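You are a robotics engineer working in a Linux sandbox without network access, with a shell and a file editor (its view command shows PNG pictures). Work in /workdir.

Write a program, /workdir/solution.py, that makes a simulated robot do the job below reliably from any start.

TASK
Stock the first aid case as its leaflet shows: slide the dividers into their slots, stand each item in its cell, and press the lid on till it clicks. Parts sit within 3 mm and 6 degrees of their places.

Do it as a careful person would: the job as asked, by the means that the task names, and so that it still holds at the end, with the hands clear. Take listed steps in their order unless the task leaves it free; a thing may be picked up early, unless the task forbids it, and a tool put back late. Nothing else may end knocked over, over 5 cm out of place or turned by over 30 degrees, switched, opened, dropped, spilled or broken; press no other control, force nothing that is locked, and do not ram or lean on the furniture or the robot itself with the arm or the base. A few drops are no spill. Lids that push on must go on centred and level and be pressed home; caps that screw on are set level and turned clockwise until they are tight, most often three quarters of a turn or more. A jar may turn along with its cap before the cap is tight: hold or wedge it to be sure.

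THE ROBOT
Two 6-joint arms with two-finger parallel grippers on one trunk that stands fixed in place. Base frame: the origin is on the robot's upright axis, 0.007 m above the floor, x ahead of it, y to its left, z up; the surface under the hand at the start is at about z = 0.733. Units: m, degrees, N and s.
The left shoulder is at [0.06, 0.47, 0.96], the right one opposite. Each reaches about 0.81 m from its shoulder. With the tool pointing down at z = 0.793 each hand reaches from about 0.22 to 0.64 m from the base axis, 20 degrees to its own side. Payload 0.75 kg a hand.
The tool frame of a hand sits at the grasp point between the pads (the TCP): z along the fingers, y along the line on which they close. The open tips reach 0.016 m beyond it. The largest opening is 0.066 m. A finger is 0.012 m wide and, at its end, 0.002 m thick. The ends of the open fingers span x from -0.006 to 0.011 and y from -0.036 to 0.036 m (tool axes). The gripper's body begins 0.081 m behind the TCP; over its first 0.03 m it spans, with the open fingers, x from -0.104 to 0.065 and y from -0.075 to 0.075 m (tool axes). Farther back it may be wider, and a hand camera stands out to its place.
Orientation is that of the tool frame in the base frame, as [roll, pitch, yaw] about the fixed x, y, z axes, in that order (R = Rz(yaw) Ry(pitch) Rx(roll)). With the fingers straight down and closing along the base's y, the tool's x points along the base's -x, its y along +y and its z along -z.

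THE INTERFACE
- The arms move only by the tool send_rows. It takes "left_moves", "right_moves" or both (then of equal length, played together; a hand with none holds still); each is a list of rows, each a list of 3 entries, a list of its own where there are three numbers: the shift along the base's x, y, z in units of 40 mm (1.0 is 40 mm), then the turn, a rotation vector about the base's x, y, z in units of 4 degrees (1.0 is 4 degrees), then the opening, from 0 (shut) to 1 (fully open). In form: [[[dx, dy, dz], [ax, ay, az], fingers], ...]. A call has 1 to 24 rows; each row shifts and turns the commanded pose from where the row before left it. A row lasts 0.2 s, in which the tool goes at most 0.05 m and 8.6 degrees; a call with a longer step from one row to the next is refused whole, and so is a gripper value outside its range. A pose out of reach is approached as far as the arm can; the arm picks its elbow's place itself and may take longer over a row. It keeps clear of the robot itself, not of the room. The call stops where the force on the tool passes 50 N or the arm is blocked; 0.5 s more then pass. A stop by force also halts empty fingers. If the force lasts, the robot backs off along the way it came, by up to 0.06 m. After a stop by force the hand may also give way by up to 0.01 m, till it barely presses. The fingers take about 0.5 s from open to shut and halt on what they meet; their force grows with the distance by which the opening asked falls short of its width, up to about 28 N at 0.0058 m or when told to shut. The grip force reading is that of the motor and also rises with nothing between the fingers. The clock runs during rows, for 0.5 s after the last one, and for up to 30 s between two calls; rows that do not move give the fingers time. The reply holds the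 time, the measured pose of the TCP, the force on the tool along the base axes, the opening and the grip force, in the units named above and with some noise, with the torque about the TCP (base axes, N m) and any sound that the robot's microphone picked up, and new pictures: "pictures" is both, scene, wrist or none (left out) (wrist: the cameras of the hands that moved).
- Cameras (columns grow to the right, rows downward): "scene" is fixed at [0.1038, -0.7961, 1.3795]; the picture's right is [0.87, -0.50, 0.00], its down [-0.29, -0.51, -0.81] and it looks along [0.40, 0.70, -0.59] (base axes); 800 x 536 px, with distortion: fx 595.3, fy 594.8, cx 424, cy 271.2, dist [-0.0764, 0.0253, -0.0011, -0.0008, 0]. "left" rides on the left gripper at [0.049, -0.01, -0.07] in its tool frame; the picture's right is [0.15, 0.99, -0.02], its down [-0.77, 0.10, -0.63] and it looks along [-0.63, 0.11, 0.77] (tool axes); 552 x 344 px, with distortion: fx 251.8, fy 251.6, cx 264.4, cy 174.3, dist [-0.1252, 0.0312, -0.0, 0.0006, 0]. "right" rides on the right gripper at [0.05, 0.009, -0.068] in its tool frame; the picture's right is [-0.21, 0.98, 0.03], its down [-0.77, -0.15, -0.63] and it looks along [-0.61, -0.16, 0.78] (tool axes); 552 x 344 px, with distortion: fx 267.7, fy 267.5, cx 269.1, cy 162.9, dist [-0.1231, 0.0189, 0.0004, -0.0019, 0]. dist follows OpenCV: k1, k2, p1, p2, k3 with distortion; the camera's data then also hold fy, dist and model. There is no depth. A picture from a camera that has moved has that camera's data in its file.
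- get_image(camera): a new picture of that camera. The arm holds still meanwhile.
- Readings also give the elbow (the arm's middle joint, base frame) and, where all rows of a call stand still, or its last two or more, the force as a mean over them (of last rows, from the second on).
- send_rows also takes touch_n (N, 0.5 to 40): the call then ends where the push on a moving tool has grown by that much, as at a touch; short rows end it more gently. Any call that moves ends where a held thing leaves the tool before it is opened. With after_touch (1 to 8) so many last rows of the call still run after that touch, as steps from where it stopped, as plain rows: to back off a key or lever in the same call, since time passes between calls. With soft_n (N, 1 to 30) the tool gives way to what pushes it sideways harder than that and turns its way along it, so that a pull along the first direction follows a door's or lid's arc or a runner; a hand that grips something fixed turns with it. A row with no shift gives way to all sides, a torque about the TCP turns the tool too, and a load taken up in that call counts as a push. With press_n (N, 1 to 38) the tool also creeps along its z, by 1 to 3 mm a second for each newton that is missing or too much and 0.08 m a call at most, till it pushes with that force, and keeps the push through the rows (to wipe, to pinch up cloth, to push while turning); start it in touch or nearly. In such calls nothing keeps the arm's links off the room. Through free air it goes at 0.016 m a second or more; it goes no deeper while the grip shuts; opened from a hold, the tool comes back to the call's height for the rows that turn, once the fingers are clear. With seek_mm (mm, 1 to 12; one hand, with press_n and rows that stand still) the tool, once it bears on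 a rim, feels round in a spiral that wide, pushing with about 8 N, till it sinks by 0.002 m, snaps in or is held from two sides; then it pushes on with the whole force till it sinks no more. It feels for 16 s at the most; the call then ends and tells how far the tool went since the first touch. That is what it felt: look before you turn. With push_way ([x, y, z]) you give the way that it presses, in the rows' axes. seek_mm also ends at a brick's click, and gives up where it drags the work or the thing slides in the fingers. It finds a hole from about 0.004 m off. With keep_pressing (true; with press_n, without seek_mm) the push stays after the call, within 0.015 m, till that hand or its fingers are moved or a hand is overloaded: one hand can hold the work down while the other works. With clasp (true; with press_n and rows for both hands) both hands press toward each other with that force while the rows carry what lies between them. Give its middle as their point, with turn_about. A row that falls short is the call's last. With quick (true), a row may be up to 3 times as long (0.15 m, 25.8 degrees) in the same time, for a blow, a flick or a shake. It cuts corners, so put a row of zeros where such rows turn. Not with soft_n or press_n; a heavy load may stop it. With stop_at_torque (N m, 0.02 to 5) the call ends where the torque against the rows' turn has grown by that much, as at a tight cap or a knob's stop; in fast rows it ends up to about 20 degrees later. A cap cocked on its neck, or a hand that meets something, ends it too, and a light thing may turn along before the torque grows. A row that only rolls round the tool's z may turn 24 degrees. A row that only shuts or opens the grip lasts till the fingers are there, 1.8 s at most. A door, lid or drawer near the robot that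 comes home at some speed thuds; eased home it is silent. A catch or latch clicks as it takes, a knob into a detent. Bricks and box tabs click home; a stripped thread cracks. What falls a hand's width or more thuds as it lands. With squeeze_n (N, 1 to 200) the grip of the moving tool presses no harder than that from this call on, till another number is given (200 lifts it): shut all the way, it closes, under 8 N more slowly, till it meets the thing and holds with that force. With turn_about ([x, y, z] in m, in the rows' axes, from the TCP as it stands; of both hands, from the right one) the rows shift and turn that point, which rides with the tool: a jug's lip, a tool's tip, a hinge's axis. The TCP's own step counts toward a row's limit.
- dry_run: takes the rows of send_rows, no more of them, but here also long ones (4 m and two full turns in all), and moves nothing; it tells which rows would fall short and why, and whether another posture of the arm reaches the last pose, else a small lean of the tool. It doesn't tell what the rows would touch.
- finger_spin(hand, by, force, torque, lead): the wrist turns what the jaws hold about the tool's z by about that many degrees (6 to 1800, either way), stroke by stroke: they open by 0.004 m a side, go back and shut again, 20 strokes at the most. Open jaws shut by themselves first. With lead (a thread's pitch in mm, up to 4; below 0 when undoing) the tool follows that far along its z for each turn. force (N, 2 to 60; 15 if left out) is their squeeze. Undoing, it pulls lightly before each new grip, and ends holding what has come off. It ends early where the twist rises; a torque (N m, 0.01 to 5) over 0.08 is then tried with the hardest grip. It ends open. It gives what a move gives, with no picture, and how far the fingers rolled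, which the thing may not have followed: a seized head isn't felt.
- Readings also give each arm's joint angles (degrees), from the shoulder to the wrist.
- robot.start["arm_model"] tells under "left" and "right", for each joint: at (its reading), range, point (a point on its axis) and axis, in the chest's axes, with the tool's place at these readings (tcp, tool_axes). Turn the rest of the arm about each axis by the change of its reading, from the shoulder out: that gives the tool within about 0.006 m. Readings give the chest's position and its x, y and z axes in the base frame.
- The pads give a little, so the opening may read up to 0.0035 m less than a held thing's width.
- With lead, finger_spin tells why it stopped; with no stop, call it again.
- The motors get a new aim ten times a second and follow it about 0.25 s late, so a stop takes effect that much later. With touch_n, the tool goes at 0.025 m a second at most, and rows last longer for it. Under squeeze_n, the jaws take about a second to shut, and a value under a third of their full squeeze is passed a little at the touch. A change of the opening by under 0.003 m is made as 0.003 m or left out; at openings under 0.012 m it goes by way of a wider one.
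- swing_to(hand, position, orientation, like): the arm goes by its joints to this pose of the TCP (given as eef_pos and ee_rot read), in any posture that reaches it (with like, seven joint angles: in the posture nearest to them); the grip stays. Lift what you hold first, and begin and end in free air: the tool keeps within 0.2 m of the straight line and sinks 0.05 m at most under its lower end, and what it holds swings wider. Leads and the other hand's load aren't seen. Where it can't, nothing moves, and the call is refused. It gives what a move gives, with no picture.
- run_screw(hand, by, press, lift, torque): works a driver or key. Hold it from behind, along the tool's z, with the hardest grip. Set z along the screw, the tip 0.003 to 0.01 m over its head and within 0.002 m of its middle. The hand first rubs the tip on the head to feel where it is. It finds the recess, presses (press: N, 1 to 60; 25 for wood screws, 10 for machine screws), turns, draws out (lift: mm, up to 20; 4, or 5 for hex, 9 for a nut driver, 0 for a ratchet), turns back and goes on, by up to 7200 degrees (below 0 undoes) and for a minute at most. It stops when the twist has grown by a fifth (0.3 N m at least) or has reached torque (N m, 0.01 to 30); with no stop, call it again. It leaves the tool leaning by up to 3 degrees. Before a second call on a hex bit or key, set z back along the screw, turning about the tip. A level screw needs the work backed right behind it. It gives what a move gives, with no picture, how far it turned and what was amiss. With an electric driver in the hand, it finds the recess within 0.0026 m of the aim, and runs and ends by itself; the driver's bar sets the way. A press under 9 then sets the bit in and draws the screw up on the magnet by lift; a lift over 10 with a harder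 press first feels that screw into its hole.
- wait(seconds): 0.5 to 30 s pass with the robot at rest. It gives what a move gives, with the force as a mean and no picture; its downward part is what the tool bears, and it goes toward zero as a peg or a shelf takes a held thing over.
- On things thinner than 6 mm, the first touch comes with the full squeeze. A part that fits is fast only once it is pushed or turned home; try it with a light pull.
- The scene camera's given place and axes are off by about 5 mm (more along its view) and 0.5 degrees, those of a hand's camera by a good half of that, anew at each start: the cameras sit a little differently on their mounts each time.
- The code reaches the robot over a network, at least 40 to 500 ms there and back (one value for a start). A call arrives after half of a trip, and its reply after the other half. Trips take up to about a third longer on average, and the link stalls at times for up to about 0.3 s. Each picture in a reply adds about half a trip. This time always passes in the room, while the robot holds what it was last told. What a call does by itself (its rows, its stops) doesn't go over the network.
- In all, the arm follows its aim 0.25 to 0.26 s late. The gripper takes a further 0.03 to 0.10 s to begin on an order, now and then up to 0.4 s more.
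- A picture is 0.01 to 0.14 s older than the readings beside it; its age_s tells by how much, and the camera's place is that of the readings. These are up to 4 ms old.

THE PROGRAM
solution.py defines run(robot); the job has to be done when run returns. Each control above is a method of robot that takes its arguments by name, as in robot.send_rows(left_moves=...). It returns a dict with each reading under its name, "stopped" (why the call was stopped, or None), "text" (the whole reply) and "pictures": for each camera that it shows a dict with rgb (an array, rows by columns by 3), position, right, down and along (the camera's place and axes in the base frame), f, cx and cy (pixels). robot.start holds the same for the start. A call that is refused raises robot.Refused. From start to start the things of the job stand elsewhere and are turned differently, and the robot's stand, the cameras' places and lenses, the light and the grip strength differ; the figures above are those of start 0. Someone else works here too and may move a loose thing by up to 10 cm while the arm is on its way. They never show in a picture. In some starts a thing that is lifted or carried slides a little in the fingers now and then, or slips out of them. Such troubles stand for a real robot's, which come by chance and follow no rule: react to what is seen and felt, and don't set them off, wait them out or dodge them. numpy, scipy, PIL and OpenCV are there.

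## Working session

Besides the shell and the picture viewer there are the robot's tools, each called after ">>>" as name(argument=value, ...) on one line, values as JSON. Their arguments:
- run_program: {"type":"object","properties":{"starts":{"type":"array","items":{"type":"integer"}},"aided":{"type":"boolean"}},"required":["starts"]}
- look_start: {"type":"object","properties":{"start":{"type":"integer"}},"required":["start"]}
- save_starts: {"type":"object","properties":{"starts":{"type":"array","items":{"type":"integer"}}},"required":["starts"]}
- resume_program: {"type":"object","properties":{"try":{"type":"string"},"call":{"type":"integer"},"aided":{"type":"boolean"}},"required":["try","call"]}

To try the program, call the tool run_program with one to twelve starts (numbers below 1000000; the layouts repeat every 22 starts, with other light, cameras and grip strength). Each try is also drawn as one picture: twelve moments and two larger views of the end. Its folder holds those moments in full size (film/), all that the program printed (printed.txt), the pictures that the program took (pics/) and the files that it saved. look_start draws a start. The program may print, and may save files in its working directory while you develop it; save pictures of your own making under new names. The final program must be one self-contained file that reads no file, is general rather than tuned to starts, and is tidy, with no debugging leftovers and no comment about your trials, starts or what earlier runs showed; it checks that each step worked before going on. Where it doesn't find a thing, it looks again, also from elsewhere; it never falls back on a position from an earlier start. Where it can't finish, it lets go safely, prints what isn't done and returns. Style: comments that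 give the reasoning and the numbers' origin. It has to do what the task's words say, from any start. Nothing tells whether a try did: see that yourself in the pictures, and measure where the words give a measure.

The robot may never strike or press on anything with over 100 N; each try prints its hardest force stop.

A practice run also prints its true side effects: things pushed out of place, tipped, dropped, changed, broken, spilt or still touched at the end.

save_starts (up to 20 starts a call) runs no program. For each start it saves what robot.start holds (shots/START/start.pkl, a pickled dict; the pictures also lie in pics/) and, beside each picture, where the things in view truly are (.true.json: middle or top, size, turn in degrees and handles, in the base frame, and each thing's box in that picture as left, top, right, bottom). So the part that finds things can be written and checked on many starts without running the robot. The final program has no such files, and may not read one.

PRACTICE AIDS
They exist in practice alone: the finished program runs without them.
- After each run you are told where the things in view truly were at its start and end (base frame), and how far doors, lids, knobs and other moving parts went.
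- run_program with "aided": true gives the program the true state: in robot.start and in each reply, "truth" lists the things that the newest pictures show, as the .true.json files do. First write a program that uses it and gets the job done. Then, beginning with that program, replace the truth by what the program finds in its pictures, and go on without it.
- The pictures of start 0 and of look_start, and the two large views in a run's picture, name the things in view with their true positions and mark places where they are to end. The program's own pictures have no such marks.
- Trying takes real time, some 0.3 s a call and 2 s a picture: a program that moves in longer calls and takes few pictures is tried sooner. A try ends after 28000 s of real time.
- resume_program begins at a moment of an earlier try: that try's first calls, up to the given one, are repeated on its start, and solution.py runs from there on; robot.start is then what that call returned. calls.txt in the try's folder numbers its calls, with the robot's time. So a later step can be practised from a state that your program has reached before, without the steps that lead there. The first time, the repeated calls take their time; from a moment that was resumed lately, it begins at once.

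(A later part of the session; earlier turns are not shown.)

```bash
cd /workdir && wc -l src/*.py && cat src/60_job.py
```

```text
   244 src/10_geom.py
   177 src/15_models.py
   320 src/20_vision.py
   328 src/30_arm.py
    84 src/40_case.py
    45 src/42_leaflet.py
   187 src/45_plan.py
   259 src/50_bench.py
   465 src/60_job.py
  2109 total


# ----------------------------------------------------------------------------
# The job
# ----------------------------------------------------------------------------

# By how much a held part may be off, about the fingers' ends, if it has stayed as gripped and if it hasn't.
UNMOVED = np.array([0.7, 0.4, 0.7, 0.6, 0.8, 0.8]) * spread(MM, DEG)
SLID = np.array([3, 0.4, 3, 2, 4, 1.5]) * spread(MM, DEG)
IN_SEAT = np.diag([3 * MM, 3 * MM, 0.7 * MM, 1 * DEG, 1 * DEG, 3 * DEG])
BULGE = np.array([0.65 * MM, 0, 0])     # by which the soft roll squeezes out to the fingers' thicker side
TOLERANCE = 3 * MM


def sits(fit, seat, allowed):
    """Whether the part is seen so near its seat, and a degree inside the six that the task allows."""
    x, y, z = fit.thing.middle - seat.middle
    turn = wrap(yaw_of(fit.thing.frame), np.pi) if len(seat.turns) == 2 else 0
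    return (fit.confirmed and np.linalg.norm([x, y, max(z, 0)]) < allowed      # nothing sinks into the floor
            and np.hypot(tilt_of(fit.thing.frame), turn) < 5 * DEG)


class Job(Bench):
    def __init__(self, robot):
        super().__init__(robot)
        self.tries = collections.Counter()      # for each seat
        self.stations = {}                      # where the case was left for each arm's stage of the work
        self.taken_from = None                  # the poses of part and tool at the last grip

    def bring_case(self):
        """Slides the case to where the next stage is easy: the dividers, or the items and the lid."""
        seats = [seat for seat in self.empty_seats if seat.kind is DIVIDER] or self.empty_seats
        tasks = [(self.left if seat.kind in ITEMS else self.right, seat) for seat in seats]
        last = self.stations.get(seats[0].kind is DIVIDER)
        if last is not None and np.abs(carry(last, FOOT) - carry(self.case.frame, FOOT)).max() < 0.02:
            return
        # A touch on their tray topples the dividers, so it is given a wider berth.
        berth = self.trays[0].at(pose((0, 7 * MM * (seats[0].kind is DIVIDER), 0)) @ self.trays[0].frame)
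        obstacles = Terrain(0, [*self.trays, berth, *self.leaflet, *filter(self.is_outside, self.loose)])
        for _ in range(5):
            station = plan_station(self.case, tasks, obstacles, self.borders)
            way = [] if station is None else plan_slide(self.case.frame, station, obstacles)
            if way: note('station', brief(station), 'room', obstacles.room(np.array([self.case.frame, *way]), FOOT) / MM)  #DEV
            terrain = self.terrain(without=self.case)
            while way and np.isinf((move := plan_haul(self.free_arms, self.case, way, terrain)).cost):
                del way[-2:]
            if not way:
                break
            self.slide_case(move, way)
            self.find_case()
            note('   now', brief(self.case.frame))  #DEV
        self.stations[seats[0].kind is DIVIDER] = self.case.frame

    def slide_case(self, move, way):
        """The case twists in the fingers and the arm trails, so each leg starts from a new sighting."""
        arm, grip = move.arm, inverse(self.case.frame) @ move.origin @ move.grip
        note('slide', arm.side, brief(self.case.frame), brief(way[-1]), 'grip', grip[:3, 3] / MM, 'cost %.1f' % move.cost)  #DEV
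        arm.opening = move.opening
        self.travel(arm, raised(self.case.frame @ grip, 0.05), pictures='wrist', squeeze_n=CASE.squeeze)
        seen = self.sight_case(arm.view())
        if seen is None:
            return
        tool = seen @ grip
        arm.move(raised(tool, 0.025), pace=0.012)
        if arm.feel(tool):
            arm.grip(CASE.squeeze)
            note('   gap', arm.gap)  #DEV
            for goal in way + way[-1:]:
                tool = goal @ inverse(raised(self.case.frame, goal[2, 3] - self.tracker.table)) @ tool
                if arm.gap < 2 * MM or not arm.chain.reaches(tool):
                    break
                moved = arm.move(tool, pace=0.008, free=False, stride=5 * MM, pictures='wrist')
                self.tracker.doubt(4 * MM, 3 * DEG, arm.tool @ inverse(grip))
                if self.sight_case(arm.view()) is None or not moved or arm.miss(tool).max() > 0.015:
                    break
                grip = inverse(self.case.frame) @ arm.tool
                note('   leg', mmdeg(step_to(goal, self.case.frame))[[0, 1, 5]], mmdeg(step_to(tool, arm.tool)))  #DEV
            arm.relax()
            arm.release()
        self.tracker.doubt(0.01, 5 * DEG)
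        arm.move(raised(arm.tool, 0.045), pace=0.015)

    def direct_move(self, seat):
        """The move that brings the handiest part of its kind to the seat; None if there is no such part."""
        return min((plan_move(self.arms, thing, self.case.frame @ seat.frame, self.terrain(thing))
                    for thing in self.loose if thing.kind is seat.kind), key=lambda move: move.cost, default=None)

    def next_seat(self):
        """The first empty one; but an item that is hemmed in on the table waits till others have made room."""
        def blocked(seat):
            move = self.direct_move(seat)
            return move and np.isinf(move.cost) and self.is_outside(move.thing)

        seats = list(itertools.takewhile(lambda seat: seat.kind in ITEMS, self.empty_seats))
        if not seats or len(self.free_arms) < 2:
            return self.empty_seats[0]
        return next(itertools.filterfalse(blocked, seats), min(seats, key=lambda seat: self.tries[seat]))

    def choose(self, seat):
        """The next move toward the seat, by way of a stop on the table if the part needs a new grip."""
        goal, move = self.case.frame @ seat.frame, self.direct_move(seat)
        if move is None:
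            raise Stuck(f'the {seat.name} is not to be found')
        if move.cost > 13:      # more than two easy moves would cost
            others = [*self.hiders(move.thing), *self.leaflet]
            places = itertools.islice(free_places(self.tracker.table, self.trays, others, self.borders), 8)
            stops = [upright(*place, yaw * DEG) @ rest
                     for place in places for yaw in range(0, 360, 45) for rest in move.thing.rests]
            room = Terrain(0, others).room(np.reshape(stops, (-1, 4, 4)), skin_of(move.thing.solids, 10 * MM))
            move = plan_move(self.arms, move.thing, goal, self.terrain(move.thing), np.array(stops)[room > 8 * MM])
        if np.isinf(move.cost):
            self.loose.remove(move.thing)
            raise Mishap(f'no grip takes the {seat.name} to its place')
        return move

    def sight_loose(self, thing, view):
        fit = best_fit(thing, [view], self.hiders(), NUDGED)
        show('before', fit)  #DEV
        note('   shift', mmdeg(step_to(thing.frame, fit.thing.frame)))  #DEV
        if not fit.confirmed:
            raise Mishap(f'the {thing.name} is not where it was')
        return fit.thing

    def take(self, move):
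        """Picks the part up, after a look at it past the fingers and another from just above it."""
        arm, thing = move.arm, move.thing
        grip, tool = inverse(thing.frame) @ move.origin @ move.grip, move.origin @ move.grip
        note('take', thing.name, arm.side, brief(move.origin), 'cost %.1f' % (move.cost - 3), 'tip', carry(move.grip, TIP) / MM, 'axis', move.grip[:3, 2] * 100)  #DEV
        rise = carry(thing.frame, thing.corners)[:, 2].max() - carry(tool, TIP)[2] + 8 * MM
        arm.opening = OPEN
        aside = np.sign(arm.mount[1, 3]) * (OPEN - move.opening) / 2
        terrain, skin = self.terrain(), arm.skin(OPEN)
        peeks = [raised(tool @ pose((30 * MM, aside, -back * MM)), up * MM)
                 for up in range(0, 100, 10) for back in (60, 90)]
        peek = next((peek for peek in peeks if terrain.clearance(peek, skin)[0] > 0.01), peeks[-1])
        self.travel(arm, peek, pictures='wrist', squeeze_n=CASE.squeeze)
        self.loose.remove(thing)
        thing = self.sight_loose(thing, arm.view())
        tool, arm.opening = thing.frame @ grip, move.opening
        arm.move(raised(tool, max(rise + 16 * MM, arm.tool[2, 3] - tool[2, 3])), pace=0.02)
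        arm.move(raised(tool, rise), pace=0.012, pictures='wrist')
        tool = self.sight_loose(thing, arm.view()).frame @ grip
        arm.settle(raised(tool, rise), 2 * MM, 4 * MM)
        if not arm.feel(tool):
            raise Mishap(f'the fingers met something at the {thing.name}')
        arm.settle(tool, 2 * MM)
        # A divider that is pushed, snatched or lifted briskly jolts its tray, and the others fall.
        delicate = thing.kind is DIVIDER
        if delicate:
            arm.centre(tool, 0.45 * MM)
        for squeeze in [5] * delicate + [thing.squeeze]:
            arm.grip(squeeze)
        note('   gap %.1f' % (arm.gap / MM), arm.reply[arm.side + '_gripper_force'])  #DEV
        if not 0.4 * move.width < arm.gap < move.width + 6 * MM:
            raise Mishap(f'the fingers missed the {thing.name}')
        self.taken_from, arm.clamp = (tool @ inverse(move.grip), tool), arm.gap
        shift = (inverse(arm.tool) @ tool)[:3, 3] * [1, 0, 1] + BULGE * thing.soft      # the fingers centre it
        arm.held = thing.kind.squeezed.at(pose(shift) @ inverse(move.grip))
        arm.bear(thing.weight)
        if delicate:
            arm.move(raised(arm.tool, 0.014), pace=0.004, stride=2 * MM)
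        arm.move(raised(tool, 0.04), pace=0.012, free=thing.kind is not LID)
        if thing.kind is LID:
            arm.draw_in()

    def sight_held(self, view):
        """Measures how the part sits in the fingers, where it may have slid down or swung.

        One view leaves some doubt, so a greater change is believed only if it fits clearly better.
        """
        arm, axes, hiders = view.arm, view.tool[:3, :3], self.hiders()
        if arm.held.soft:       # its dent varies more than its place does
            return
        guess = arm.held.at(view.tool @ arm.held.frame)
        freedom = linalg.block_diag(axes, axes)
        freedom[:3, 3:] = np.cross(axes.T, guess.place - carry(view.tool, TIP)).T
        fits = [(Fit(guess, [view], hiders, freedom * UNMOVED, (4, 3, 2)), 0.1 * (guess.kind in ITEMS)),
                (best_fit(guess, [view], hiders, freedom * SLID), 0)]
        if fits[1][0].support < 0.6:
            frames = [raised(guess.frame, -drop * MM) for drop in (8, 16, 24, 32)]
            frames += [view.tool @ pose(TIP + (0, 0, z * MM), (0, turn * DEG, 0)) @ pose(-TIP) @ arm.held.frame
                       for turn in range(-30, 31, 10) for z in (0, 8)]
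            fits += [(best_fit(guess.at(frame), [view], hiders, 1.5 * freedom * SLID), -0.1) for frame in frames]
        fit = max(fits, key=lambda entry: entry[0].merit + entry[1])[0]
        show('held', fit)  #DEV
        note('   in hand', mmdeg(step_to(np.eye(4), inverse(guess.frame) @ fit.thing.frame)))  #DEV
        if fit.confirmed:
            arm.held = arm.held.at(inverse(view.tool) @ fit.thing.frame)

    def vantage(self, arm, tool):
        """A pose near this one, turned alike, from which much of the case shows past the hand and its load."""
        steps = np.linspace(-1, 1, 7) * (0.09 + arm.held.size[1] * 0.6)
        shifts = np.array(list(itertools.product(steps, steps, (0.012, 0.05))))
        tools = np.array([pose(shift) @ tool for shift in shifts])
        usable = (arm.chain.slack(tools) > 0) & (self.terrain().clearance(tools, arm.skin(arm.gap)) > 0.01)
        costs = np.sum((shifts / 0.15) ** 2, 1) + strain(arm, 2 * arm.held.weight, tools)
        view, best = copy.copy(arm.last_view), (np.inf, raised(tool, 0.012))
        view.gap = arm.gap
        for cost, tool in sorted(zip(costs[usable], tools[usable]), key=lambda entry: entry[0]):
            if cost + 0.2 < best[0]:
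                view.refresh(tool)
                outline = Outline(view, self.case, [*self.hiders(self.case), arm.held.sign.at(tool @ arm.held.frame)])
                best = min(best, (cost + 150 / (outline.count + 1), tool), key=lambda entry: entry[0])
        return best[1]

    def hover(self, arm, seat, target):
        """Brings the held part to the target over its seat, and returns the case's pose as seen from there."""
        for number in range(4):
            self.travel(arm, self.vantage(arm, self.case.frame @ target @ inverse(arm.held.frame)), pictures='wrist')
            self.sight_held(arm.view())
            case = self.sight_case(arm.last_view)
            if case is None and number % 2 == 0:        # the other hand has a free view
                self.find_case()
                self.bring_case()
                continue
            case = self.case.frame if case is None else case
            if not self.has_room(arm, raised(case @ seat @ inverse(arm.held.frame), 8 * MM)):
                break
            self.travel(arm, case @ target @ inverse(arm.held.frame), pace=0.02, pictures='wrist')
            if (case := self.sight_both(arm.view(), case)) is not None:
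                return case
        raise Mishap(f'the {arm.held.name} cannot be put in as it is held')

    def sight_both(self, view, case):
        """Refines the case's pose by what little shows of it; None if it or the held part has shifted."""
        arm, before = view.arm, view.arm.held
        self.sight_held(view)
        part = arm.held.sign.at(view.tool @ arm.held.frame)
        fit = best_fit(CASE.at(case), [view], [*self.tracker.contents(case), part], 0.3 * JOLTED)
        show('near', fit)  #DEV
        compare(part, fit.thing.frame)  #DEV
        if np.linalg.norm(arm.held.middle - before.middle) > 4 * MM or fit.support < 0.35 and fit.count > 60:
            note('SHIFTED')  #DEV
            arm.held = before
            return None
        return fit.thing.frame if fit.support > 0.5 and fit.count > 40 else case

    def slide_in(self, arm, seat):
        """A divider has 0.6 mm of play lengthwise and no lead-in, which is less than the arm errs.

        So it goes in by one corner, is drawn against that end of the slot, and is then set level.
        """
        def tilted(end, angle, inward, upward):
            corner = np.array([0, end * DIVIDER.size[1] / 2, 0])
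            shift = np.array([0, end * (0.65 - inward), RIM - FLOOR + upward]) * MM
            return seat @ pose(corner + shift, (-end * angle * DEG, 0, 0)) @ pose(-corner)

        def ease(end):
            """The corner on the camera's side goes first, unless the other is easier to reach."""
            slack = arm.chain.slack(self.case.frame @ tilted(end, 8, 0, 0) @ inverse(arm.held.frame))
            return min(slack, 0), end * arm.held.frame[0, 1]

        def sunk():
            return RIM * MM - carry(inverse(case) @ arm.tool @ arm.held.frame, DIVIDER.corners)[:, 2].min()

        for inward in (2.7, 4, 1.5, 2.7, 5):
            end = max((1, -1), key=ease)
            case = self.hover(arm, seat, tilted(end, 8, inward, 9))
            tools = [case @ tilted(end, *step) @ inverse(arm.held.frame) for step in (
                (8, inward, 4), (8, inward, -9), (7, inward - 4, -12), (0, inward - 4.5, -16), (0, 0, -31))]
            arm.move(tools[0], pace=0.01)
            arm.settle(tools[0], 1.5 * MM, 4 * MM)
            arm.move(tools[1], pace=0.006, free=False)
            note('   corner %.1f' % (sunk() / MM), mmdeg(step_to(tools[1], arm.tool)))  #DEV
            if sunk() > 3 * MM:
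                arm.move(*tools[2:4], pace=0.004, free=False)
                note('   half %.1f' % (sunk() / MM), mmdeg(step_to(tools[3], arm.tool)))  #DEV
                if sunk() > 9 * MM:
                    arm.move(tools[4], pace=0.008, free=False)
                    note('   down %.1f' % (sunk() / MM), mmdeg(step_to(tools[4], arm.tool)))  #DEV
                    return
            arm.move(raised(arm.tool, sunk() + 15 * MM), pace=0.008, free=False)
        raise Mishap('the divider does not go into its slot')

    def stand_in(self, arm, seat):
        """Lowers the item in stages from above its neighbours, with a last look when it is in its cell.

        It is taken right to the floor, as a bottle that falls by only 2 mm rocks out of place.
        """
        for _ in range(3):
            case = self.hover(arm, seat, raised(seat, 80 * MM))
            tool = case @ seat @ inverse(arm.held.frame)
            arm.move(raised(tool, 76 * MM), pace=0.012)
            stages = (54, 'none'), (35, 'none'), (15, 'wrist')
            if all(arm.feel(raised(tool, height * MM), pictures=pictures) for height, pictures in stages):
                if (case := self.sight_both(arm.view(), case)) is not None:
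                    down = raised(case @ seat @ inverse(arm.held.frame), -2 * MM)
                    arm.feel(down, pace=0.006)
                    arm.settle(down, 0.9 * MM, 3 * MM, free=False)
                    if arm.miss(down)[1] < 9 * MM:
                        return
            arm.move(raised(tool, 90 * MM), pace=0.012, free=False)
        raise Mishap(f'the {arm.held.name} does not go into its cell')

    def put_on(self, arm, seat):
        """The lid fits as closely, so it is hooked over one corner, drawn against it and set level.

        That corner goes down by half of the 9 mm from the rim to the flange, lest it catch outside the flange.
        """
        def tilted(share, outward, upward):
            corner, shift = np.array([0.128, 0.067, 0]), np.array([outward, outward, upward]) * MM
            return seat @ pose(corner + shift, share * DEG * np.array([-3, 1.6, 0])) @ pose(-corner)

        arm.heard = ''
        for outward, height in ((2.2, 4), (3.5, 4), (1.2, 2), (2.2, 5.5)):
            case = self.hover(arm, seat, raised(seat, 62 * MM))
            high, round_items, over, hooked, *rest = (case @ tilted(*step) @ inverse(arm.held.frame) for step in (
                (0, 0, 57), (0, 0, 34), (1, outward, 14), (1, outward, height),
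                (1, -2, height - 1), (0, -1.5, -1), (0, 0, -4)))
            arm.move(high, pace=0.012)
            if arm.feel(round_items) and arm.feel(over):
                arm.settle(over, 1.5 * MM, 2 * MM)
                arm.feel(hooked, pace=0.005)
                arm.settle(hooked, 1.5 * MM, 2.5 * MM, free=False)
                for tool in rest:
                    note('   lid', mmdeg(step_to(np.eye(4), inverse(case @ seat) @ arm.tool @ arm.held.frame)), arm.force)  #DEV
                    arm.feel(tool, pace=0.005)
                note('   lid', mmdeg(step_to(np.eye(4), inverse(case @ seat) @ arm.tool @ arm.held.frame)), arm.force)  #DEV
                if np.all(arm.miss(rest[-1]) < (6 * MM, 11 * MM)):      # its edge is past the rim
                    arm.press((12, 22, 29, 34, 38, 41, 44), until=lambda: arm.clicked)
            if arm.clicked:
                return
            note('LID FAILED')  #DEV
            arm.move(high, pace=0.008, free=False)
            self.check_items()
        raise Mishap('the lid does not click home')

    def set_down(self, arm, frame):
        """Puts the held part down at this pose on the table."""
        note('SET DOWN', brief(frame))  #DEV
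        tool = frame @ inverse(arm.held.frame)
        self.travel(arm, raised(tool, 0.04))
        for height in (0.015, -0.001):
            arm.feel(raised(tool, height), pace=0.006)
        self.loose.append(self.let_go(arm).at(frame))

    @staticmethod
    def let_go(arm):
        part = arm.held
        arm.release()
        arm.move(raised(arm.tool, 0.04), pace=0.01)
        return part

    def inspect(self, arm, seats, distance, leeway=0.0):
        """Checks in two or three views that the parts sit well. Those that don't are loose again.

        The views err by up to a millimetre, and the lid's snap can shift an item by as much. So at first much
        less is allowed than the task does; but a slot holds its divider, and a dented roll is hard to better.
        """
        def passes(seat):
            allowed = (1.5 + 0.25 * self.tries[seat] + 0.5 * (seat.kind is DIVIDER) + 0.3 * seat.soft) * MM + leeway
            return len(views) > 1 and sits(fits[seat], seat, min(allowed, TOLERANCE) - 0.3 * MM * (3 - len(views)))

        views, fits = [], {}
        place = carry(self.case.frame, np.mean([seat.middle for seat in seats], 0))
        for view in self.looks(arm, place, distance, ((25, 30, -30), (15, -45, 15), (35, 0, 30))):
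            if (case := self.sight_case(view)) is None:
                self.find_case()
                continue
            view.refresh(inverse(case) @ view.tool)
            views.append(view)
            for seat in seats:
                others = [CASE.at(np.eye(4)), *(part for other, part in self.seated.items() if other is not seat)]
                fits[seat] = best_fit(self.seated[seat], views, others, IN_SEAT)
                show('after', fits[seat])  #DEV
                note('   SEAT', seat.name, mmdeg(np.r_[fits[seat].thing.middle - seat.middle, step_to(self.seated[seat].frame, fits[seat].thing.frame)[3:]]), 's%.2f c%.2f' % (fits[seat].support, fits[seat].colouring))  #DEV
                compare(fits[seat].thing.at(case @ fits[seat].thing.frame), case)  #DEV
            seats = list(itertools.filterfalse(passes, seats))
            if not seats:
                return
        for seat in filter(fits.get, seats):
            if (fit := fits[seat]).confirmed or fit.quality < 0.2:
                note('UNSEATED', seat.name)  #DEV
                del self.seated[seat]
            if fit.confirmed:
                self.loose.append(fit.thing.at(self.case.frame @ fit.thing.frame))
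                if sits(fit, seat, TOLERANCE) and np.isinf(self.direct_move(seat).cost):    # it will do, and must
                    self.loose.pop()
                    self.seated[seat] = fit.thing

    def check_items(self):
        """Makes sure that none has been pushed aside since it was put in."""
        items = [seat for seat in self.seats if seat.kind in ITEMS]
        self.inspect(self.free_arms[0], items, 0.28, leeway=0.3 * MM)
        if not all(seat in self.seated for seat in items):
            raise Mishap(f'the {self.empty_seats[0].name} has shifted in its cell')

    def stock(self, seat):
        """Moves one part to the seat or toward it."""
        self.free_hands()
        self.search(self.at_work[0].tool[:3, 3])
        self.unseen = []
        self.bring_case()
        if seat.kind is LID:
            self.check_items()
        move = self.choose(seat)
        target = inverse(self.case.frame) @ move.goal
        move.arm.tried += [move.origin @ move.grip, move.goal @ move.grip]
        self.take(move)
        if move.last:
            {DIVIDER: self.slide_in, LID: self.put_on}.get(seat.kind, self.stand_in)(move.arm, target)
            self.seated[seat] = self.let_go(move.arm).at(target)
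            if seat.kind is not LID:
                self.inspect(move.arm, [seat], 0.2)
        else:
            self.set_down(move.arm, move.goal)

    def put_back(self, arm):
        """Where it was taken. If it has swung too far for that, the hand goes back as it came."""
        frame, tool = self.taken_from
        if not self.has_room(arm, raised(frame, 8 * MM) @ inverse(arm.held.frame)):
            feet = [carry(stand, arm.held.corners)[:, 2].min() for stand in (frame, tool @ arm.held.frame)]
            frame = raised(tool, max(0, feet[0] - feet[1])) @ arm.held.frame
        self.set_down(arm, frame)

    def free_hands(self):
        """Puts back what a hand holds, and lifts the fingers clear."""
        for arm in self.arms:
            if arm.held:
                self.put_back(arm)
            elif arm.tool[2, 3] < self.tracker.table + 0.11:
                self.let_go(arm)

    def work(self):
        if self.seats: self.survey = bool  #DEV
        if not any(attempt(self.survey) for _ in range(3)):
            raise Stuck('the things on the table cannot be made out')
        while self.empty_seats:
            checkpoint(self)  #DEV
            seat = self.next_seat()
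            self.tries[seat] += 1
            if self.tries[seat] > 10:
                raise Stuck(f'the {seat.name} would not go into its place')
            if self.tries[seat] == 1:
                self.left.tried, self.right.tried = [], []
            if self.tries[seat] % 3 == 0:       # another place for the case may help
                self.stations.clear()
            attempt(self.stock, seat)


def attempt(step, *arguments):
    """Whether the step gets through without a mishap."""
    try:
        step(*arguments)
    except Mishap as mishap:
        note('MISHAP', mishap)  #DEV
        print(f'Trying again, as {mishap}.')
        return False
    return True


def run(robot):
    job = Job(robot)
    job = restore(job, robot)  #DEV
    try:
        job.work()
        print('The case is stocked and its lid has clicked home.')
    except Stuck as trouble:
        left = ', '.join(seat.name for seat in job.empty_seats) or 'everything'
        print(f'Not done, as {trouble}. Still to be put in place: {left}.')
        with contextlib.suppress(Stuck):
            job.free_hands()
    for arm in list(job.at_work):
        with contextlib.suppress(Stuck):
            job.park(arm)
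```

```bash
cd /workdir && cat src/45_plan.py src/50_bench.py
```

```text
# ----------------------------------------------------------------------------
# Planning: what the hand would touch, how to hold a part, and where to put the case
# ----------------------------------------------------------------------------

class Terrain:
    """The heights of all that stands on the table. The hand comes from above, so that is enough."""

    CORNER, CELLS = np.array([0.0, -0.85]), (640, 1130)
    MARGINS = GRID * np.array([1, 2, 4, 8, 16])

    def __init__(self, ground, things):
        heights = np.full(self.CELLS, ground, np.float32)
        for window, tops in map(self.patch, things):
            heights[window] = np.maximum(heights[window], tops)
        self.bare, self.levels = heights <= np.float32(ground), []
        for growth in np.diff(self.MARGINS, prepend=0):
            disc = cv2.getStructuringElement(cv2.MORPH_ELLIPSE, (2 * round(growth / GRID) + 1,) * 2)
            heights = cv2.dilate(heights, disc) + np.float32(growth)
            self.levels.append(heights.ravel())

    @classmethod
    def cells(cls, points):
        return np.clip(((points[..., :2] - cls.CORNER) / GRID + 0.5).astype(int), 0, np.subtract(cls.CELLS, 1))

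    @classmethod
    @functools.lru_cache(maxsize=64)
    def patch(cls, thing):
        cells = cls.cells(carry(thing.frame, thing.corners))
        window = tuple(map(slice, cells.min(0), cells.max(0) + 1))
        places = np.moveaxis(np.mgrid[window], 0, -1) * GRID + cls.CORNER - thing.place[:2]
        rays = unit(np.dstack([places, np.full(places.shape[:2], -1000)]).reshape(-1, 3))
        eye = thing.place + 1000 * UP
        return window, (eye[2] - cast([thing], eye, rays)[0]).reshape(places.shape[:2])

    def distances(self):
        return (ndimage.distance_transform_edt(self.bare) - ndimage.distance_transform_edt(~self.bare)) * GRID

    def room(self, frames, points):
        """For each frame, how far these points of it are from all things, as seen from above."""
        cells = self.cells(points @ frames[:, :2, :3].swapaxes(1, 2) + frames[:, None, :2, 3])
        return self.distances[cells[..., 0], cells[..., 1]].min(1)

    def clearance(self, frames, points):
        """For each frame, the widest of the margins by which all these points of it stay clear."""
        frames = np.reshape(frames, (-1, 4, 4)).astype(np.float32)
        moved = (points.astype(np.float32) @ frames[:, :3, :3].swapaxes(1, 2) + frames[:, None, :3, 3]).reshape(-1, 3)
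        cells, near = self.cells(moved) @ [self.CELLS[1], 1], np.arange(len(moved))
        out = np.full(len(frames), self.MARGINS[-1])
        for heights, less in zip(self.levels[::-1], [*self.MARGINS[-2::-1], 0]):
            near = near[moved[near, 2] < heights[cells[near]]]
            out[near // len(points)] = less
        return out


def strain(arm, weight, tools):
    """How hard it is on the shoulder to hold this weight in each pose of the tool."""
    return weight * (np.maximum(arm.chain.lever(tools) - EASY_LEVER, 0) / 0.07) ** 2


def effort(arm, part, tools):
    """How awkward it is to hold the part in each pose of the tool; infinite out of reach.

    Upright holds are the surest, and what has been tried in vain is shunned.
    """
    lean, sideways = lean_of(tools), np.arcsin(np.clip(tools[..., 2, 1], -1, 1))
    out = np.full(lean.shape, np.inf)
    fair = (np.abs(lean) < 53 * DEG) & (np.abs(sideways) < 35 * DEG)
    if fair.any():
        tools = tools[fair]
        slack, roll = arm.chain.slack(tools), arm.chain.angles(tools)[:, 5]
        costs = np.exp(-np.abs(slack) / (6 * DEG)) + 0.3 * (roll / np.pi) ** 2 + strain(arm, part.weight, tools)
        for tried in arm.tried:
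            costs += 1.5 * np.exp(-np.sum(((tools - tried) / [0.4, 0.4, 0.4, 0.05]) ** 2, (1, 2)))
        out[fair] = np.where(slack > 0, costs, np.inf)
    return out + (lean / (40 * DEG)) ** 2 + (sideways / (20 * DEG)) ** 2


def grip_costs(arm, part, frame, terrain):
    """For each turn of the part at this pose and each grip, how awkward or cramped that is for the hand."""
    flat = np.ptp(carry(frame, part.corners)[:, 2]) < 10 * MM       # the fingers may then touch the ground
    tools = (raised(frame, 10 * MM * flat) @ part.turns)[:, None] @ part.grips
    costs = effort(arm, part, tools) + part.drawbacks / 2
    for opening in np.unique(part.openings):
        chosen = np.isfinite(costs) & (part.openings == opening)
        shut = part.widths[part.openings == opening].min() - part.kind.give
        with np.errstate(divide='ignore'):
            costs[chosen] += 2 * MM / terrain.clearance(tools[chosen], arm.skin(opening, shut))
    return costs


Move = collections.namedtuple('Move', 'cost arm thing origin grip width opening goal last')


def plan_move(arms, thing, goal, terrain, stops=()):
    """The first move on the thing's easiest way to the goal. It may be set down at stops to change the grip."""
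    frames = [thing.frame, goal, *stops]
    costs = np.array([[grip_costs(arm, thing, frame, terrain) for arm in arms] for frame in frames])
    least = costs.min(2)
    totals, nexts = csgraph.dijkstra(np.array([(row + least).min((1, 2)) for row in least]) + 3,
                                     indices=1, return_predecessors=True)
    after = max(nexts[0], 1)
    arm, grip = np.unravel_index((least[0] + least[after]).argmin(), least.shape[1:])
    origin, goal = (frames[end] @ thing.turns[costs[end, arm, :, grip].argmin()] for end in (0, after))
    return Move(totals[0], arms[arm], thing, origin, thing.grips[grip], thing.widths[grip],
                thing.openings[grip], goal, after == 1)


def free_places(table, trays, things, borders):
    """The roomiest level places, on the trays or between them."""
    rims, room = (Terrain(0, group).distances for group in (trays, things))
    places = np.moveaxis(np.indices(Terrain.CELLS), 0, -1) * GRID + Terrain.CORNER
    room = np.min([room, 1.5 * np.abs(rims), -1.5 * (places @ borders[:, :2].T + borders[:, 2]).max(2)], 0)
    room = np.minimum(room, 0.09) - 0.02 * places[..., 0]       # of equal ones, the nearest
    while room.max() > 0.04:
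        cell = np.unravel_index(room.argmax(), room.shape)
        yield np.r_[places[cell], table + TRAY_FLOOR * (rims[cell] < 0)]
        room[np.linalg.norm(places - places[cell], axis=2) < 0.12] = 0


def part_way(origin, goals, share):
    """Upright poses that lie by this share on the way from the origin to each goal."""
    yaws = yaw_of(origin) + share * wrap(np.arctan2(goals[..., 1, 0], goals[..., 0, 0]) - yaw_of(origin))
    out = origin + share * (goals - origin)
    out[..., :3, :3] = Rotation.from_rotvec(yaws[..., None] * UP).as_matrix()
    return out


FOOT = np.array([(x, y, 0) for x in np.linspace(-0.128, 0.128, 21) for y in np.linspace(-0.067, 0.067, 11)
                 if abs(x) > 0.127 or abs(y) > 0.066])      # points round the case's foot


def plan_station(case, tasks, terrain, borders):
    """Where to slide the case so that the tasks (arm, seated part) are easiest; None if it may stay.

    The shoulders are so far apart that the far slots are mostly out of the right arm's reach.
    """
    steps = np.arange(-0.24, 0.25, 0.012)
    frames = np.array([upright(*case.place, yaw_of(case.frame) + turn) for turn in np.arange(-30, 91, 6) * DEG])
    frames = frames[:, None].repeat(len(steps) ** 2, 1)
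    frames[..., :2, 3] += list(itertools.product(steps, steps))
    frames = frames.reshape(-1, 4, 4)

    def overhang(points):
        moved = points @ frames[:, :2, :3].swapaxes(1, 2) + frames[:, None, :2, 3]
        return (moved @ borders[:, :2].T + borders[:, 2]).max((1, 2))

    frames = frames[overhang(np.zeros((1, 3))) < -0.035]       # its weight stays well over the table
    frames = frames[terrain.room(frames, FOOT) > 8 * MM]
    for share in np.arange(0.2, 1, 0.2):                        # a slide can bend so far round a corner
        frames = frames[terrain.room(part_way(case.frame, frames, share), FOOT) > -25 * MM]
    costs = (12 * MM / terrain.room(frames, FOOT)) ** 2 + (np.maximum(overhang(FOOT), 0) / 0.05) ** 2
    costs += 2 * np.linalg.norm(frames[:, :3, 3] - case.place, axis=1)
    frames, costs = np.r_[[case.frame], frames], np.r_[-0.6, costs]     # a small gain isn't worth a move
    efforts = np.minimum([least_effort(frames, *task) for task in tasks], 20)
    costs += np.mean(efforts, 0) + np.max(efforts, 0)
    return frames[costs.argmin()] if costs.argmin() else None


def plan_slide(origin, goal, terrain):
    """Poses of the case, some 20 mm or 8 degrees apart, that lead to the goal along the middle of gaps."""
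    count = np.ceil(max(np.linalg.norm(step_to(origin, goal).reshape(2, 3), axis=1) / (0.02, 8 * DEG)))
    shifts = np.array([pose((x * MM, y * MM, 0)) for x in range(-14, 15, 2) for y in range(-14, 15, 2)])
    way = [origin]
    for left in np.arange(count, 1, -1):
        frames = shifts @ part_way(way[-1], goal, 1 / left)
        costs = np.exp(-terrain.room(frames, FOOT) / (6 * MM)) + np.sum((shifts[:, :3, 3] / 0.02) ** 2, 1)
        way.append(frames[costs.argmin()])
    return way[1:] + [goal]


def plan_haul(arms, case, way, terrain):
    """The move that takes the case along the whole way most easily."""
    costs = np.array([grip_costs(arm, case, case.frame, terrain)
                      + np.max([effort(arm, case, (frame @ case.turns)[:, None] @ case.grips) for frame in way], 0)
                      for arm in arms])
    arm, turn, grip = np.unravel_index(costs.argmin(), costs.shape)
    return Move(costs.min(), arms[arm], case, case.frame @ case.turns[turn], case.grips[grip], case.widths[grip],
                case.openings[grip], way[-1] @ case.turns[turn], True)


def least_effort(frames, arm, part):
    """For each of these poses of the case, the effort of the easiest grip on the seated part."""
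    tools = (part.frame @ part.turns[::len(part.turns) // 2, None] @ part.grips[part.plain]).reshape(-1, 4, 4)
    return effort(arm, part, frames[:, None] @ tools).min(1)


# ----------------------------------------------------------------------------
# What is known of the table, and the looking that it takes
# ----------------------------------------------------------------------------

# Ways to look at a place: slant from the vertical, bearing from the shoulder's, and roll (degrees).
SIGHTS = np.array(list(itertools.product(range(5, 66, 10), range(-75, 76, 15), range(-60, 61, 15))))
ALL_ROUND = [(20, 0, 0), (45, -40, 40), (30, -30, -50), (45, 40, -40), (30, 30, 50)]
FROM_ABOVE = [(5, 0, 0), (25, -45, 15), (25, 45, -15)]
NUDGED = np.diag([4 * MM, 4 * MM, 2 * MM, 0.5 * DEG, 0.5 * DEG, 3 * DEG])
SHIFTED = np.diag([4 * MM, 4 * MM, 3 * MM, 0, 0, 5 * DEG])
TUMBLED = np.diag([5 * MM, 5 * MM, 6 * MM, 10 * DEG, 10 * DEG, 6 * DEG])


class Bench:
    def __init__(self, robot):
        self.left, self.right = self.arms = [Arm(robot, side) for side in ('left', 'right')]
        self.tracker = CaseTracker(self.arms)
        self.unseen = [UNSEEN.at(self.case.frame)]
        self.trays, self.leaflet = [], []
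        self.seats = []         # all parts as they are to sit in the case, in the order of the work
        self.seated = self.tracker.seated
        self.loose = []         # parts that have been found and aren't in their seats
        self.borders = None     # of the part of the table that is known to be there
        self.at_work = list(self.arms)

    @property
    def case(self):
        return self.tracker.case

    @property
    def empty_seats(self):
        return [seat for seat in self.seats if seat not in self.seated]

    @property
    def missing(self):
        return (collections.Counter(seat.kind for seat in self.empty_seats)
                - collections.Counter(thing.kind for thing in self.loose))

    @property
    def free_arms(self):
        return [arm for arm in self.arms if not arm.held]

    def is_outside(self, thing):
        return self.case.distance([thing.place])[0] > 0.01

    def hiders(self, without=None):
        things = self.case, *self.tracker.contents(self.case.frame), *self.loose
        return [thing for thing in things if thing is not without]

    def terrain(self, without=None):
        return Terrain(self.tracker.table, [DECK, *self.hiders(without), *self.trays, *self.leaflet, *self.unseen])

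    def park(self, arm):
        up = arm.chain.within_reach(raised(arm.tool, max(0, self.tracker.table + 0.2 - arm.tool[2, 3])))
        arm.cross(up, arm.home)
        self.at_work.remove(arm)

    def has_room(self, arm, tool):
        return arm.chain.reaches(tool) and self.terrain().clearance(tool, arm.skin(arm.gap, load=False))[0] > 0

    def travel(self, arm, goal, **options):
        """Goes up, across at the least height that clears everything, and down. One arm works at a time."""
        for other in set(self.at_work) - {arm}:
            self.park(other)
        self.at_work = [arm]
        terrain, skin = self.terrain(), arm.skin(max(arm.gap, arm.opening))
        slip = 0.015 if arm.held else 0         # with the margin, as far as a load can slide down in the fingers
        for height in max(arm.tool[2, 3], goal[2, 3]) + np.arange(0, 0.2, 0.015):
            ends = [arm.chain.within_reach(raised(end, height - end[2, 3])) for end in (arm.tool, goal)]
            if terrain.clearance(raised(arm.chain.line(*ends, 0.012), -slip), skin).min() > 0.02:
                break
        corners = [corner for corner, end in zip(ends, (arm.tool, goal)) if corner[2, 3] > end[2, 3] + MM]
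        arm.cross(*corners, goal, **options)

    def look(self, arm, place, distance, sight):
        """A view of the place, taken as nearly in the given way as the arm can."""
        axis = unit(TIP / 2 - arm.mount[:3, 3])         # the line of sight between the fingers
        plumb = pose(turn=unit(np.cross(UP, DOWN @ axis)) * np.arccos(axis[2]))[:3, :3] @ DOWN
        bearing = np.arctan2(*(place - arm.chain.shoulder)[1::-1])
        slant, turn, roll = SIGHTS.T * DEG
        tools = np.tile(np.eye(4), (5, len(SIGHTS), 1, 1))
        tools[..., :3, :3] = Rotation.from_euler('ZYZ', np.c_[bearing + turn, -slant, roll]).as_matrix() @ plumb
        stretches = np.array([[1], [1.15], [1.3], [1.55], [1.9]])
        aims = arm.mount[:3, 3] + axis * stretches * distance
        tools[..., :3, 3] = place - np.einsum('knij,kj->kni', tools[..., :3, :3], aims)
        costs = np.sum(((SIGHTS - sight) / [20, 45, 45]) ** 2, 1) + ((stretches - 1) / 0.3) ** 2
        fair = arm.chain.slack(tools) > 2 * DEG
        tools = tools[fair][np.argsort(costs[fair])]
        terrain, skin = self.terrain(), arm.skin(OPEN)
        for tool in tools:
            if terrain.clearance(tool, skin)[0] > 0.02:
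                arm.opening = OPEN
                self.travel(arm, tool, pictures='wrist')
                return arm.view()
        return None

    def looks(self, arm, place, distance, sights):
        return (view for sight in sights if (view := self.look(arm, place, distance, sight)))

    def sight_case(self, view, wide=False):
        """The case's pose as this view has it, or None. A `wide` search needs all of it in view."""
        held = view.arm.held
        others = self.loose + ([held.sign.at(view.tool @ held.frame)] if held else [])
        fit = self.tracker.match(view, self.case.frame, others, 0.005 if wide else 0.06)
        if wide:
            if fit.support < 0.66:
                fit = max([fit, *self.tracker.search(view, 0.33, others)], key=lambda fit: fit.quality)
            found = fit.support > 0.58 and fit.count > 100
        else:
            self.tracker.doubt(2 * MM, 1 * DEG)
            found = fit.support > 0.5 and np.linalg.norm(fit.thing.place - self.case.place) < 16 * MM
        show('case', fit)  #DEV
        if found and fit.count > 50 and self.tracker.absorb(view, fit):
            return Fit(self.case, [view], fit.others, NUDGED, (4, 3, 2)).thing.frame
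        note('CASE NOT SEEN')  #DEV
        return None

    def find_case(self):
        for arm in sorted(self.free_arms, key=lambda arm: arm not in self.at_work):
            for view in self.looks(arm, self.case.middle, 0.3, FROM_ABOVE):
                before = self.case.place
                if self.sight_case(view, wide=True) is not None and np.linalg.norm(self.case.place - before) < 0.015:
                    return
        raise Mishap('the case is not to be seen')

    def calibrate(self, arm):
        """Finds the camera's mount and white, and the joints' zeros, in views of the case all round."""
        views, whites = [], []
        mounted = False
        for sight in ALL_ROUND[:1] + ALL_ROUND * 2:
            view = self.look(arm, self.case.middle, 0.26 if views else 0.36, sight)
            mounted = mounted or view and arm.find_mount([view])
            if view and mounted and self.sight_case(view, wide=True) is not None:
                views.append(view)
                rgb = covered(view, self.case)['white'] * arm.white
                rgb = rgb[rgb.max(1) < 248]
                rgb = rgb[rgb.sum(1) >= np.median(rgb.sum(1))]
                whites.append(np.median(rgb / rgb.mean(1, keepdims=True), 0))
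                arm.white = np.median(whites, 0)
                self.unseen = [UNSEEN.at(self.case.frame)]
                if len(views) > len(ALL_ROUND):
                    for view in views:
                        view.refresh()
                    return views
        raise Mishap(f'the case is not to be seen from the {arm.side} hand')

    def spot(self, thing, views):
        """The best fit of a big thing that stands on the table, within 20 cm and 40 degrees of its pose."""
        yaws = yaw_of(thing.frame) + np.arange(-40, 41, 2) * DEG
        guesses = Scan(views, thing.place, 0.33).candidates(thing.at(pose(self.tracker.table * UP)), yaws, 24)
        fit = max((Fit(guess, views, self.hiders(), ON_TABLE, (12, 8, 4, 3)) for guess in (thing, *guesses)
                   if np.linalg.norm(guess.place - thing.place) < 0.2), key=lambda fit: fit.evidence)
        show(thing.name, fit)  #DEV
        return fit

    def measure_tray(self, tray, views):
        """The trays come in various sizes, so each side is shifted to where the views confirm it best."""
        frame = raised(tray.frame, self.tracker.table - tray.place[2])
        sides = np.transpose(span(tray.size[:2] / MM))
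        for side in np.eye(4).reshape(4, 2, 2):
            sides = max((sides + by * side for by in range(-24, 25, 3)), key=lambda sides: Fit(
                make_tray(*sides).at(frame), views, self.loose, 0.02 * ON_TABLE, (3,)).support)
        tray = make_tray(*sides).at(frame)
        show('tray', Fit(tray, views, self.loose, 0.02 * ON_TABLE, (3,))); note('   sides', sides.ravel())  #DEV
        return tray

    def read_leaflet(self, views):
        """The parts at their seats, once two views of the drawing agree on them."""
        guess, readings = LEAFLET.at(self.case.frame @ pose((0, 0.2, 0))), []
        for sight in ((55, 0, 0), (55, -30, 0), (45, 30, 0)):
            views += self.looks(self.right, guess.place + 0.05 * UP, 0.3, [sight])
            fit = self.spot(guess, views)
            if fit.support > 0.7:
                break
        self.leaflet = [fit.thing]
        for arm in self.right, self.left:
            sights = (55, 0, 0), (45, arm.sign * 30, 0), (35, 0, 15), (55, -arm.sign * 30, 0)
            for view in self.looks(arm, (fit.thing.frame @ PANEL)[:3, 3], 0.2, sights):
                close = Fit(fit.thing, [view], (), np.diag(spread(3 * MM, 0.5 * DEG)), (6, 3, 2))
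                show('panel', close)  #DEV
                if close.support > 0.6 and (seats := read_drawing(view, close.thing)):
                    readings.append([seat.name for seat in seats])
                    if readings[-1] in readings[:-1]:
                        return seats
        raise Mishap('the leaflet cannot be read')

    def recognise(self, parts, views, place, fallen=False):
        """Adds such missing parts as the views show round the place to the loose ones."""
        scan, fits = Scan(views, place, 0.26), []
        for part in dict.fromkeys(shape for part in parts if self.missing[part] for shape in (part, part.squeezed)):
            # What has fallen may lie on any face, also in the case or on top of it.
            rests = [raised(rest, height * MM) for rest in part.rests for height in (0, 18, RIM)]
            for rest in rests if fallen else rests[:1]:
                yaws = np.arange(0, 360 if tilt_of(rest) else 180 if len(part.turns) == 2 else 1, 5) * DEG
                resting = part.at(raised(rest, self.tracker.table + TRAY_FLOOR))
                for guess in scan.candidates(resting, yaws, 4 + sum(seat.kind is part.kind for seat in self.seats)):
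                    fits.append(best_fit(guess, views, self.hiders(), TUMBLED if fallen else SHIFTED))
        least = 0.42 if fallen else 0       # among so many poses, some fit fairly by chance
        for fit in sorted(fits, key=lambda fit: -fit.quality):
            thing, inner, others = fit.thing, fit.thing.inner_points, self.hiders()
            if self.missing[thing.kind] and all(np.mean(other.distance(inner) < MM) < 0.2 for other in others):
                if fallen and self.is_outside(thing) and tilt_of(thing.frame) < 10 * DEG:       # it can't float
                    standing = upright(*thing.place[:2], self.tracker.table + TRAY_FLOOR, yaw_of(thing.frame))
                    thing = best_fit(thing.at(standing), views, others, SHIFTED).thing
                fit = Fit(thing, views, others, SHIFTED, (3, 2))
                sign = Fit(thing.sign.at(fit.thing.frame), views, others, SHIFTED, (2,))    # the lid's body is faint
                show(fit.thing.name, fit, save=False)  #DEV
                if sign.confirmed and sign.count > 40 and fit.support + sign.support > 1 and sign.quality > least:
                    self.loose.append(fit.thing)
        show_all(views, self.loose)  #DEV

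    def survey(self):
        """Finds the case, the leaflet behind it, and the trays with the parts to its right and left."""
        self.trays, self.leaflet, self.loose = [], [], []
        for arm in list(self.at_work):
            self.park(arm)
        self.calibrate(self.left)
        self.seats = self.read_leaflet(self.calibrate(self.right)) + [LID.at(LID_SEAT)]
        for arm, parts in ((self.right, [DIVIDER, LID]), (self.left, ITEMS)):
            tray = TRAYS[arm.side].at(self.case.frame @ pose((-arm.sign * 0.31, -0.05, 0)))
            views = list(self.looks(arm, tray.place, 0.38, FROM_ABOVE[:1]))
            tray = self.spot(tray, views).thing
            views += self.looks(arm, carry(tray.frame, [0, -tray.size[1] / 5, 0]), 0.3, FROM_ABOVE)
            self.recognise(parts, views, tray.place)
            middle = np.mean([thing.place for thing in self.loose if thing.kind in parts] or [tray.place], 0)
            tray = self.spot(tray.at(pose(middle - tray.place) @ tray.frame), views).thing
            if np.linalg.norm(tray.place - middle) > 0.12:
                raise Mishap(f'no tray shows under the parts on the {arm.side}')
            self.trays.append(self.measure_tray(tray, views))
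        note('missing', [part.name for part in self.missing.elements()])  #DEV
        # The trays stand on the table, so all that lies between them is table too.
        corners = np.concatenate([carry(thing.frame, thing.corners) for thing in (*self.trays, self.case)])
        self.borders = ConvexHull(corners[:, :2]).equations

    def search(self, near):
        """Looks for the missing parts: first near the place, then on the trays, then farther out."""
        places = [near, *(tray.place for tray in self.trays), self.case.place]
        places += [place + (x, y, 0) for place in places[:3] for x, y in ((0, 0.15), (0, -0.15))]
        for place in places:
            if not self.missing:
                return
            note('SEARCH', [part.name for part in self.missing.elements()], place / MM)  #DEV
            place = np.r_[place[:2], self.tracker.table]
            arm = min(self.free_arms, key=lambda arm: np.linalg.norm(place - arm.chain.shoulder))
            if not (views := list(self.looks(arm, place, 0.3, FROM_ABOVE))):
                continue
            # Whatever moved one part may have moved its neighbours and their tray.
            for thing in [thing for thing in self.loose if np.linalg.norm(thing.place - place) < 0.2]:
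                fit = best_fit(thing, views, self.hiders(thing), NUDGED)
                if fit.count > 40:
                    self.loose.remove(thing)
                    self.loose += [fit.thing] * bool(fit.confirmed)
            for k, tray in enumerate(self.trays):
                if np.linalg.norm(tray.place - place) < 0.2 and (fit := self.spot(tray, views)).support > 0.55:
                    self.trays[k] = fit.thing
            for fallen in False, True:
                self.recognise(self.missing, views, place, fallen)
```

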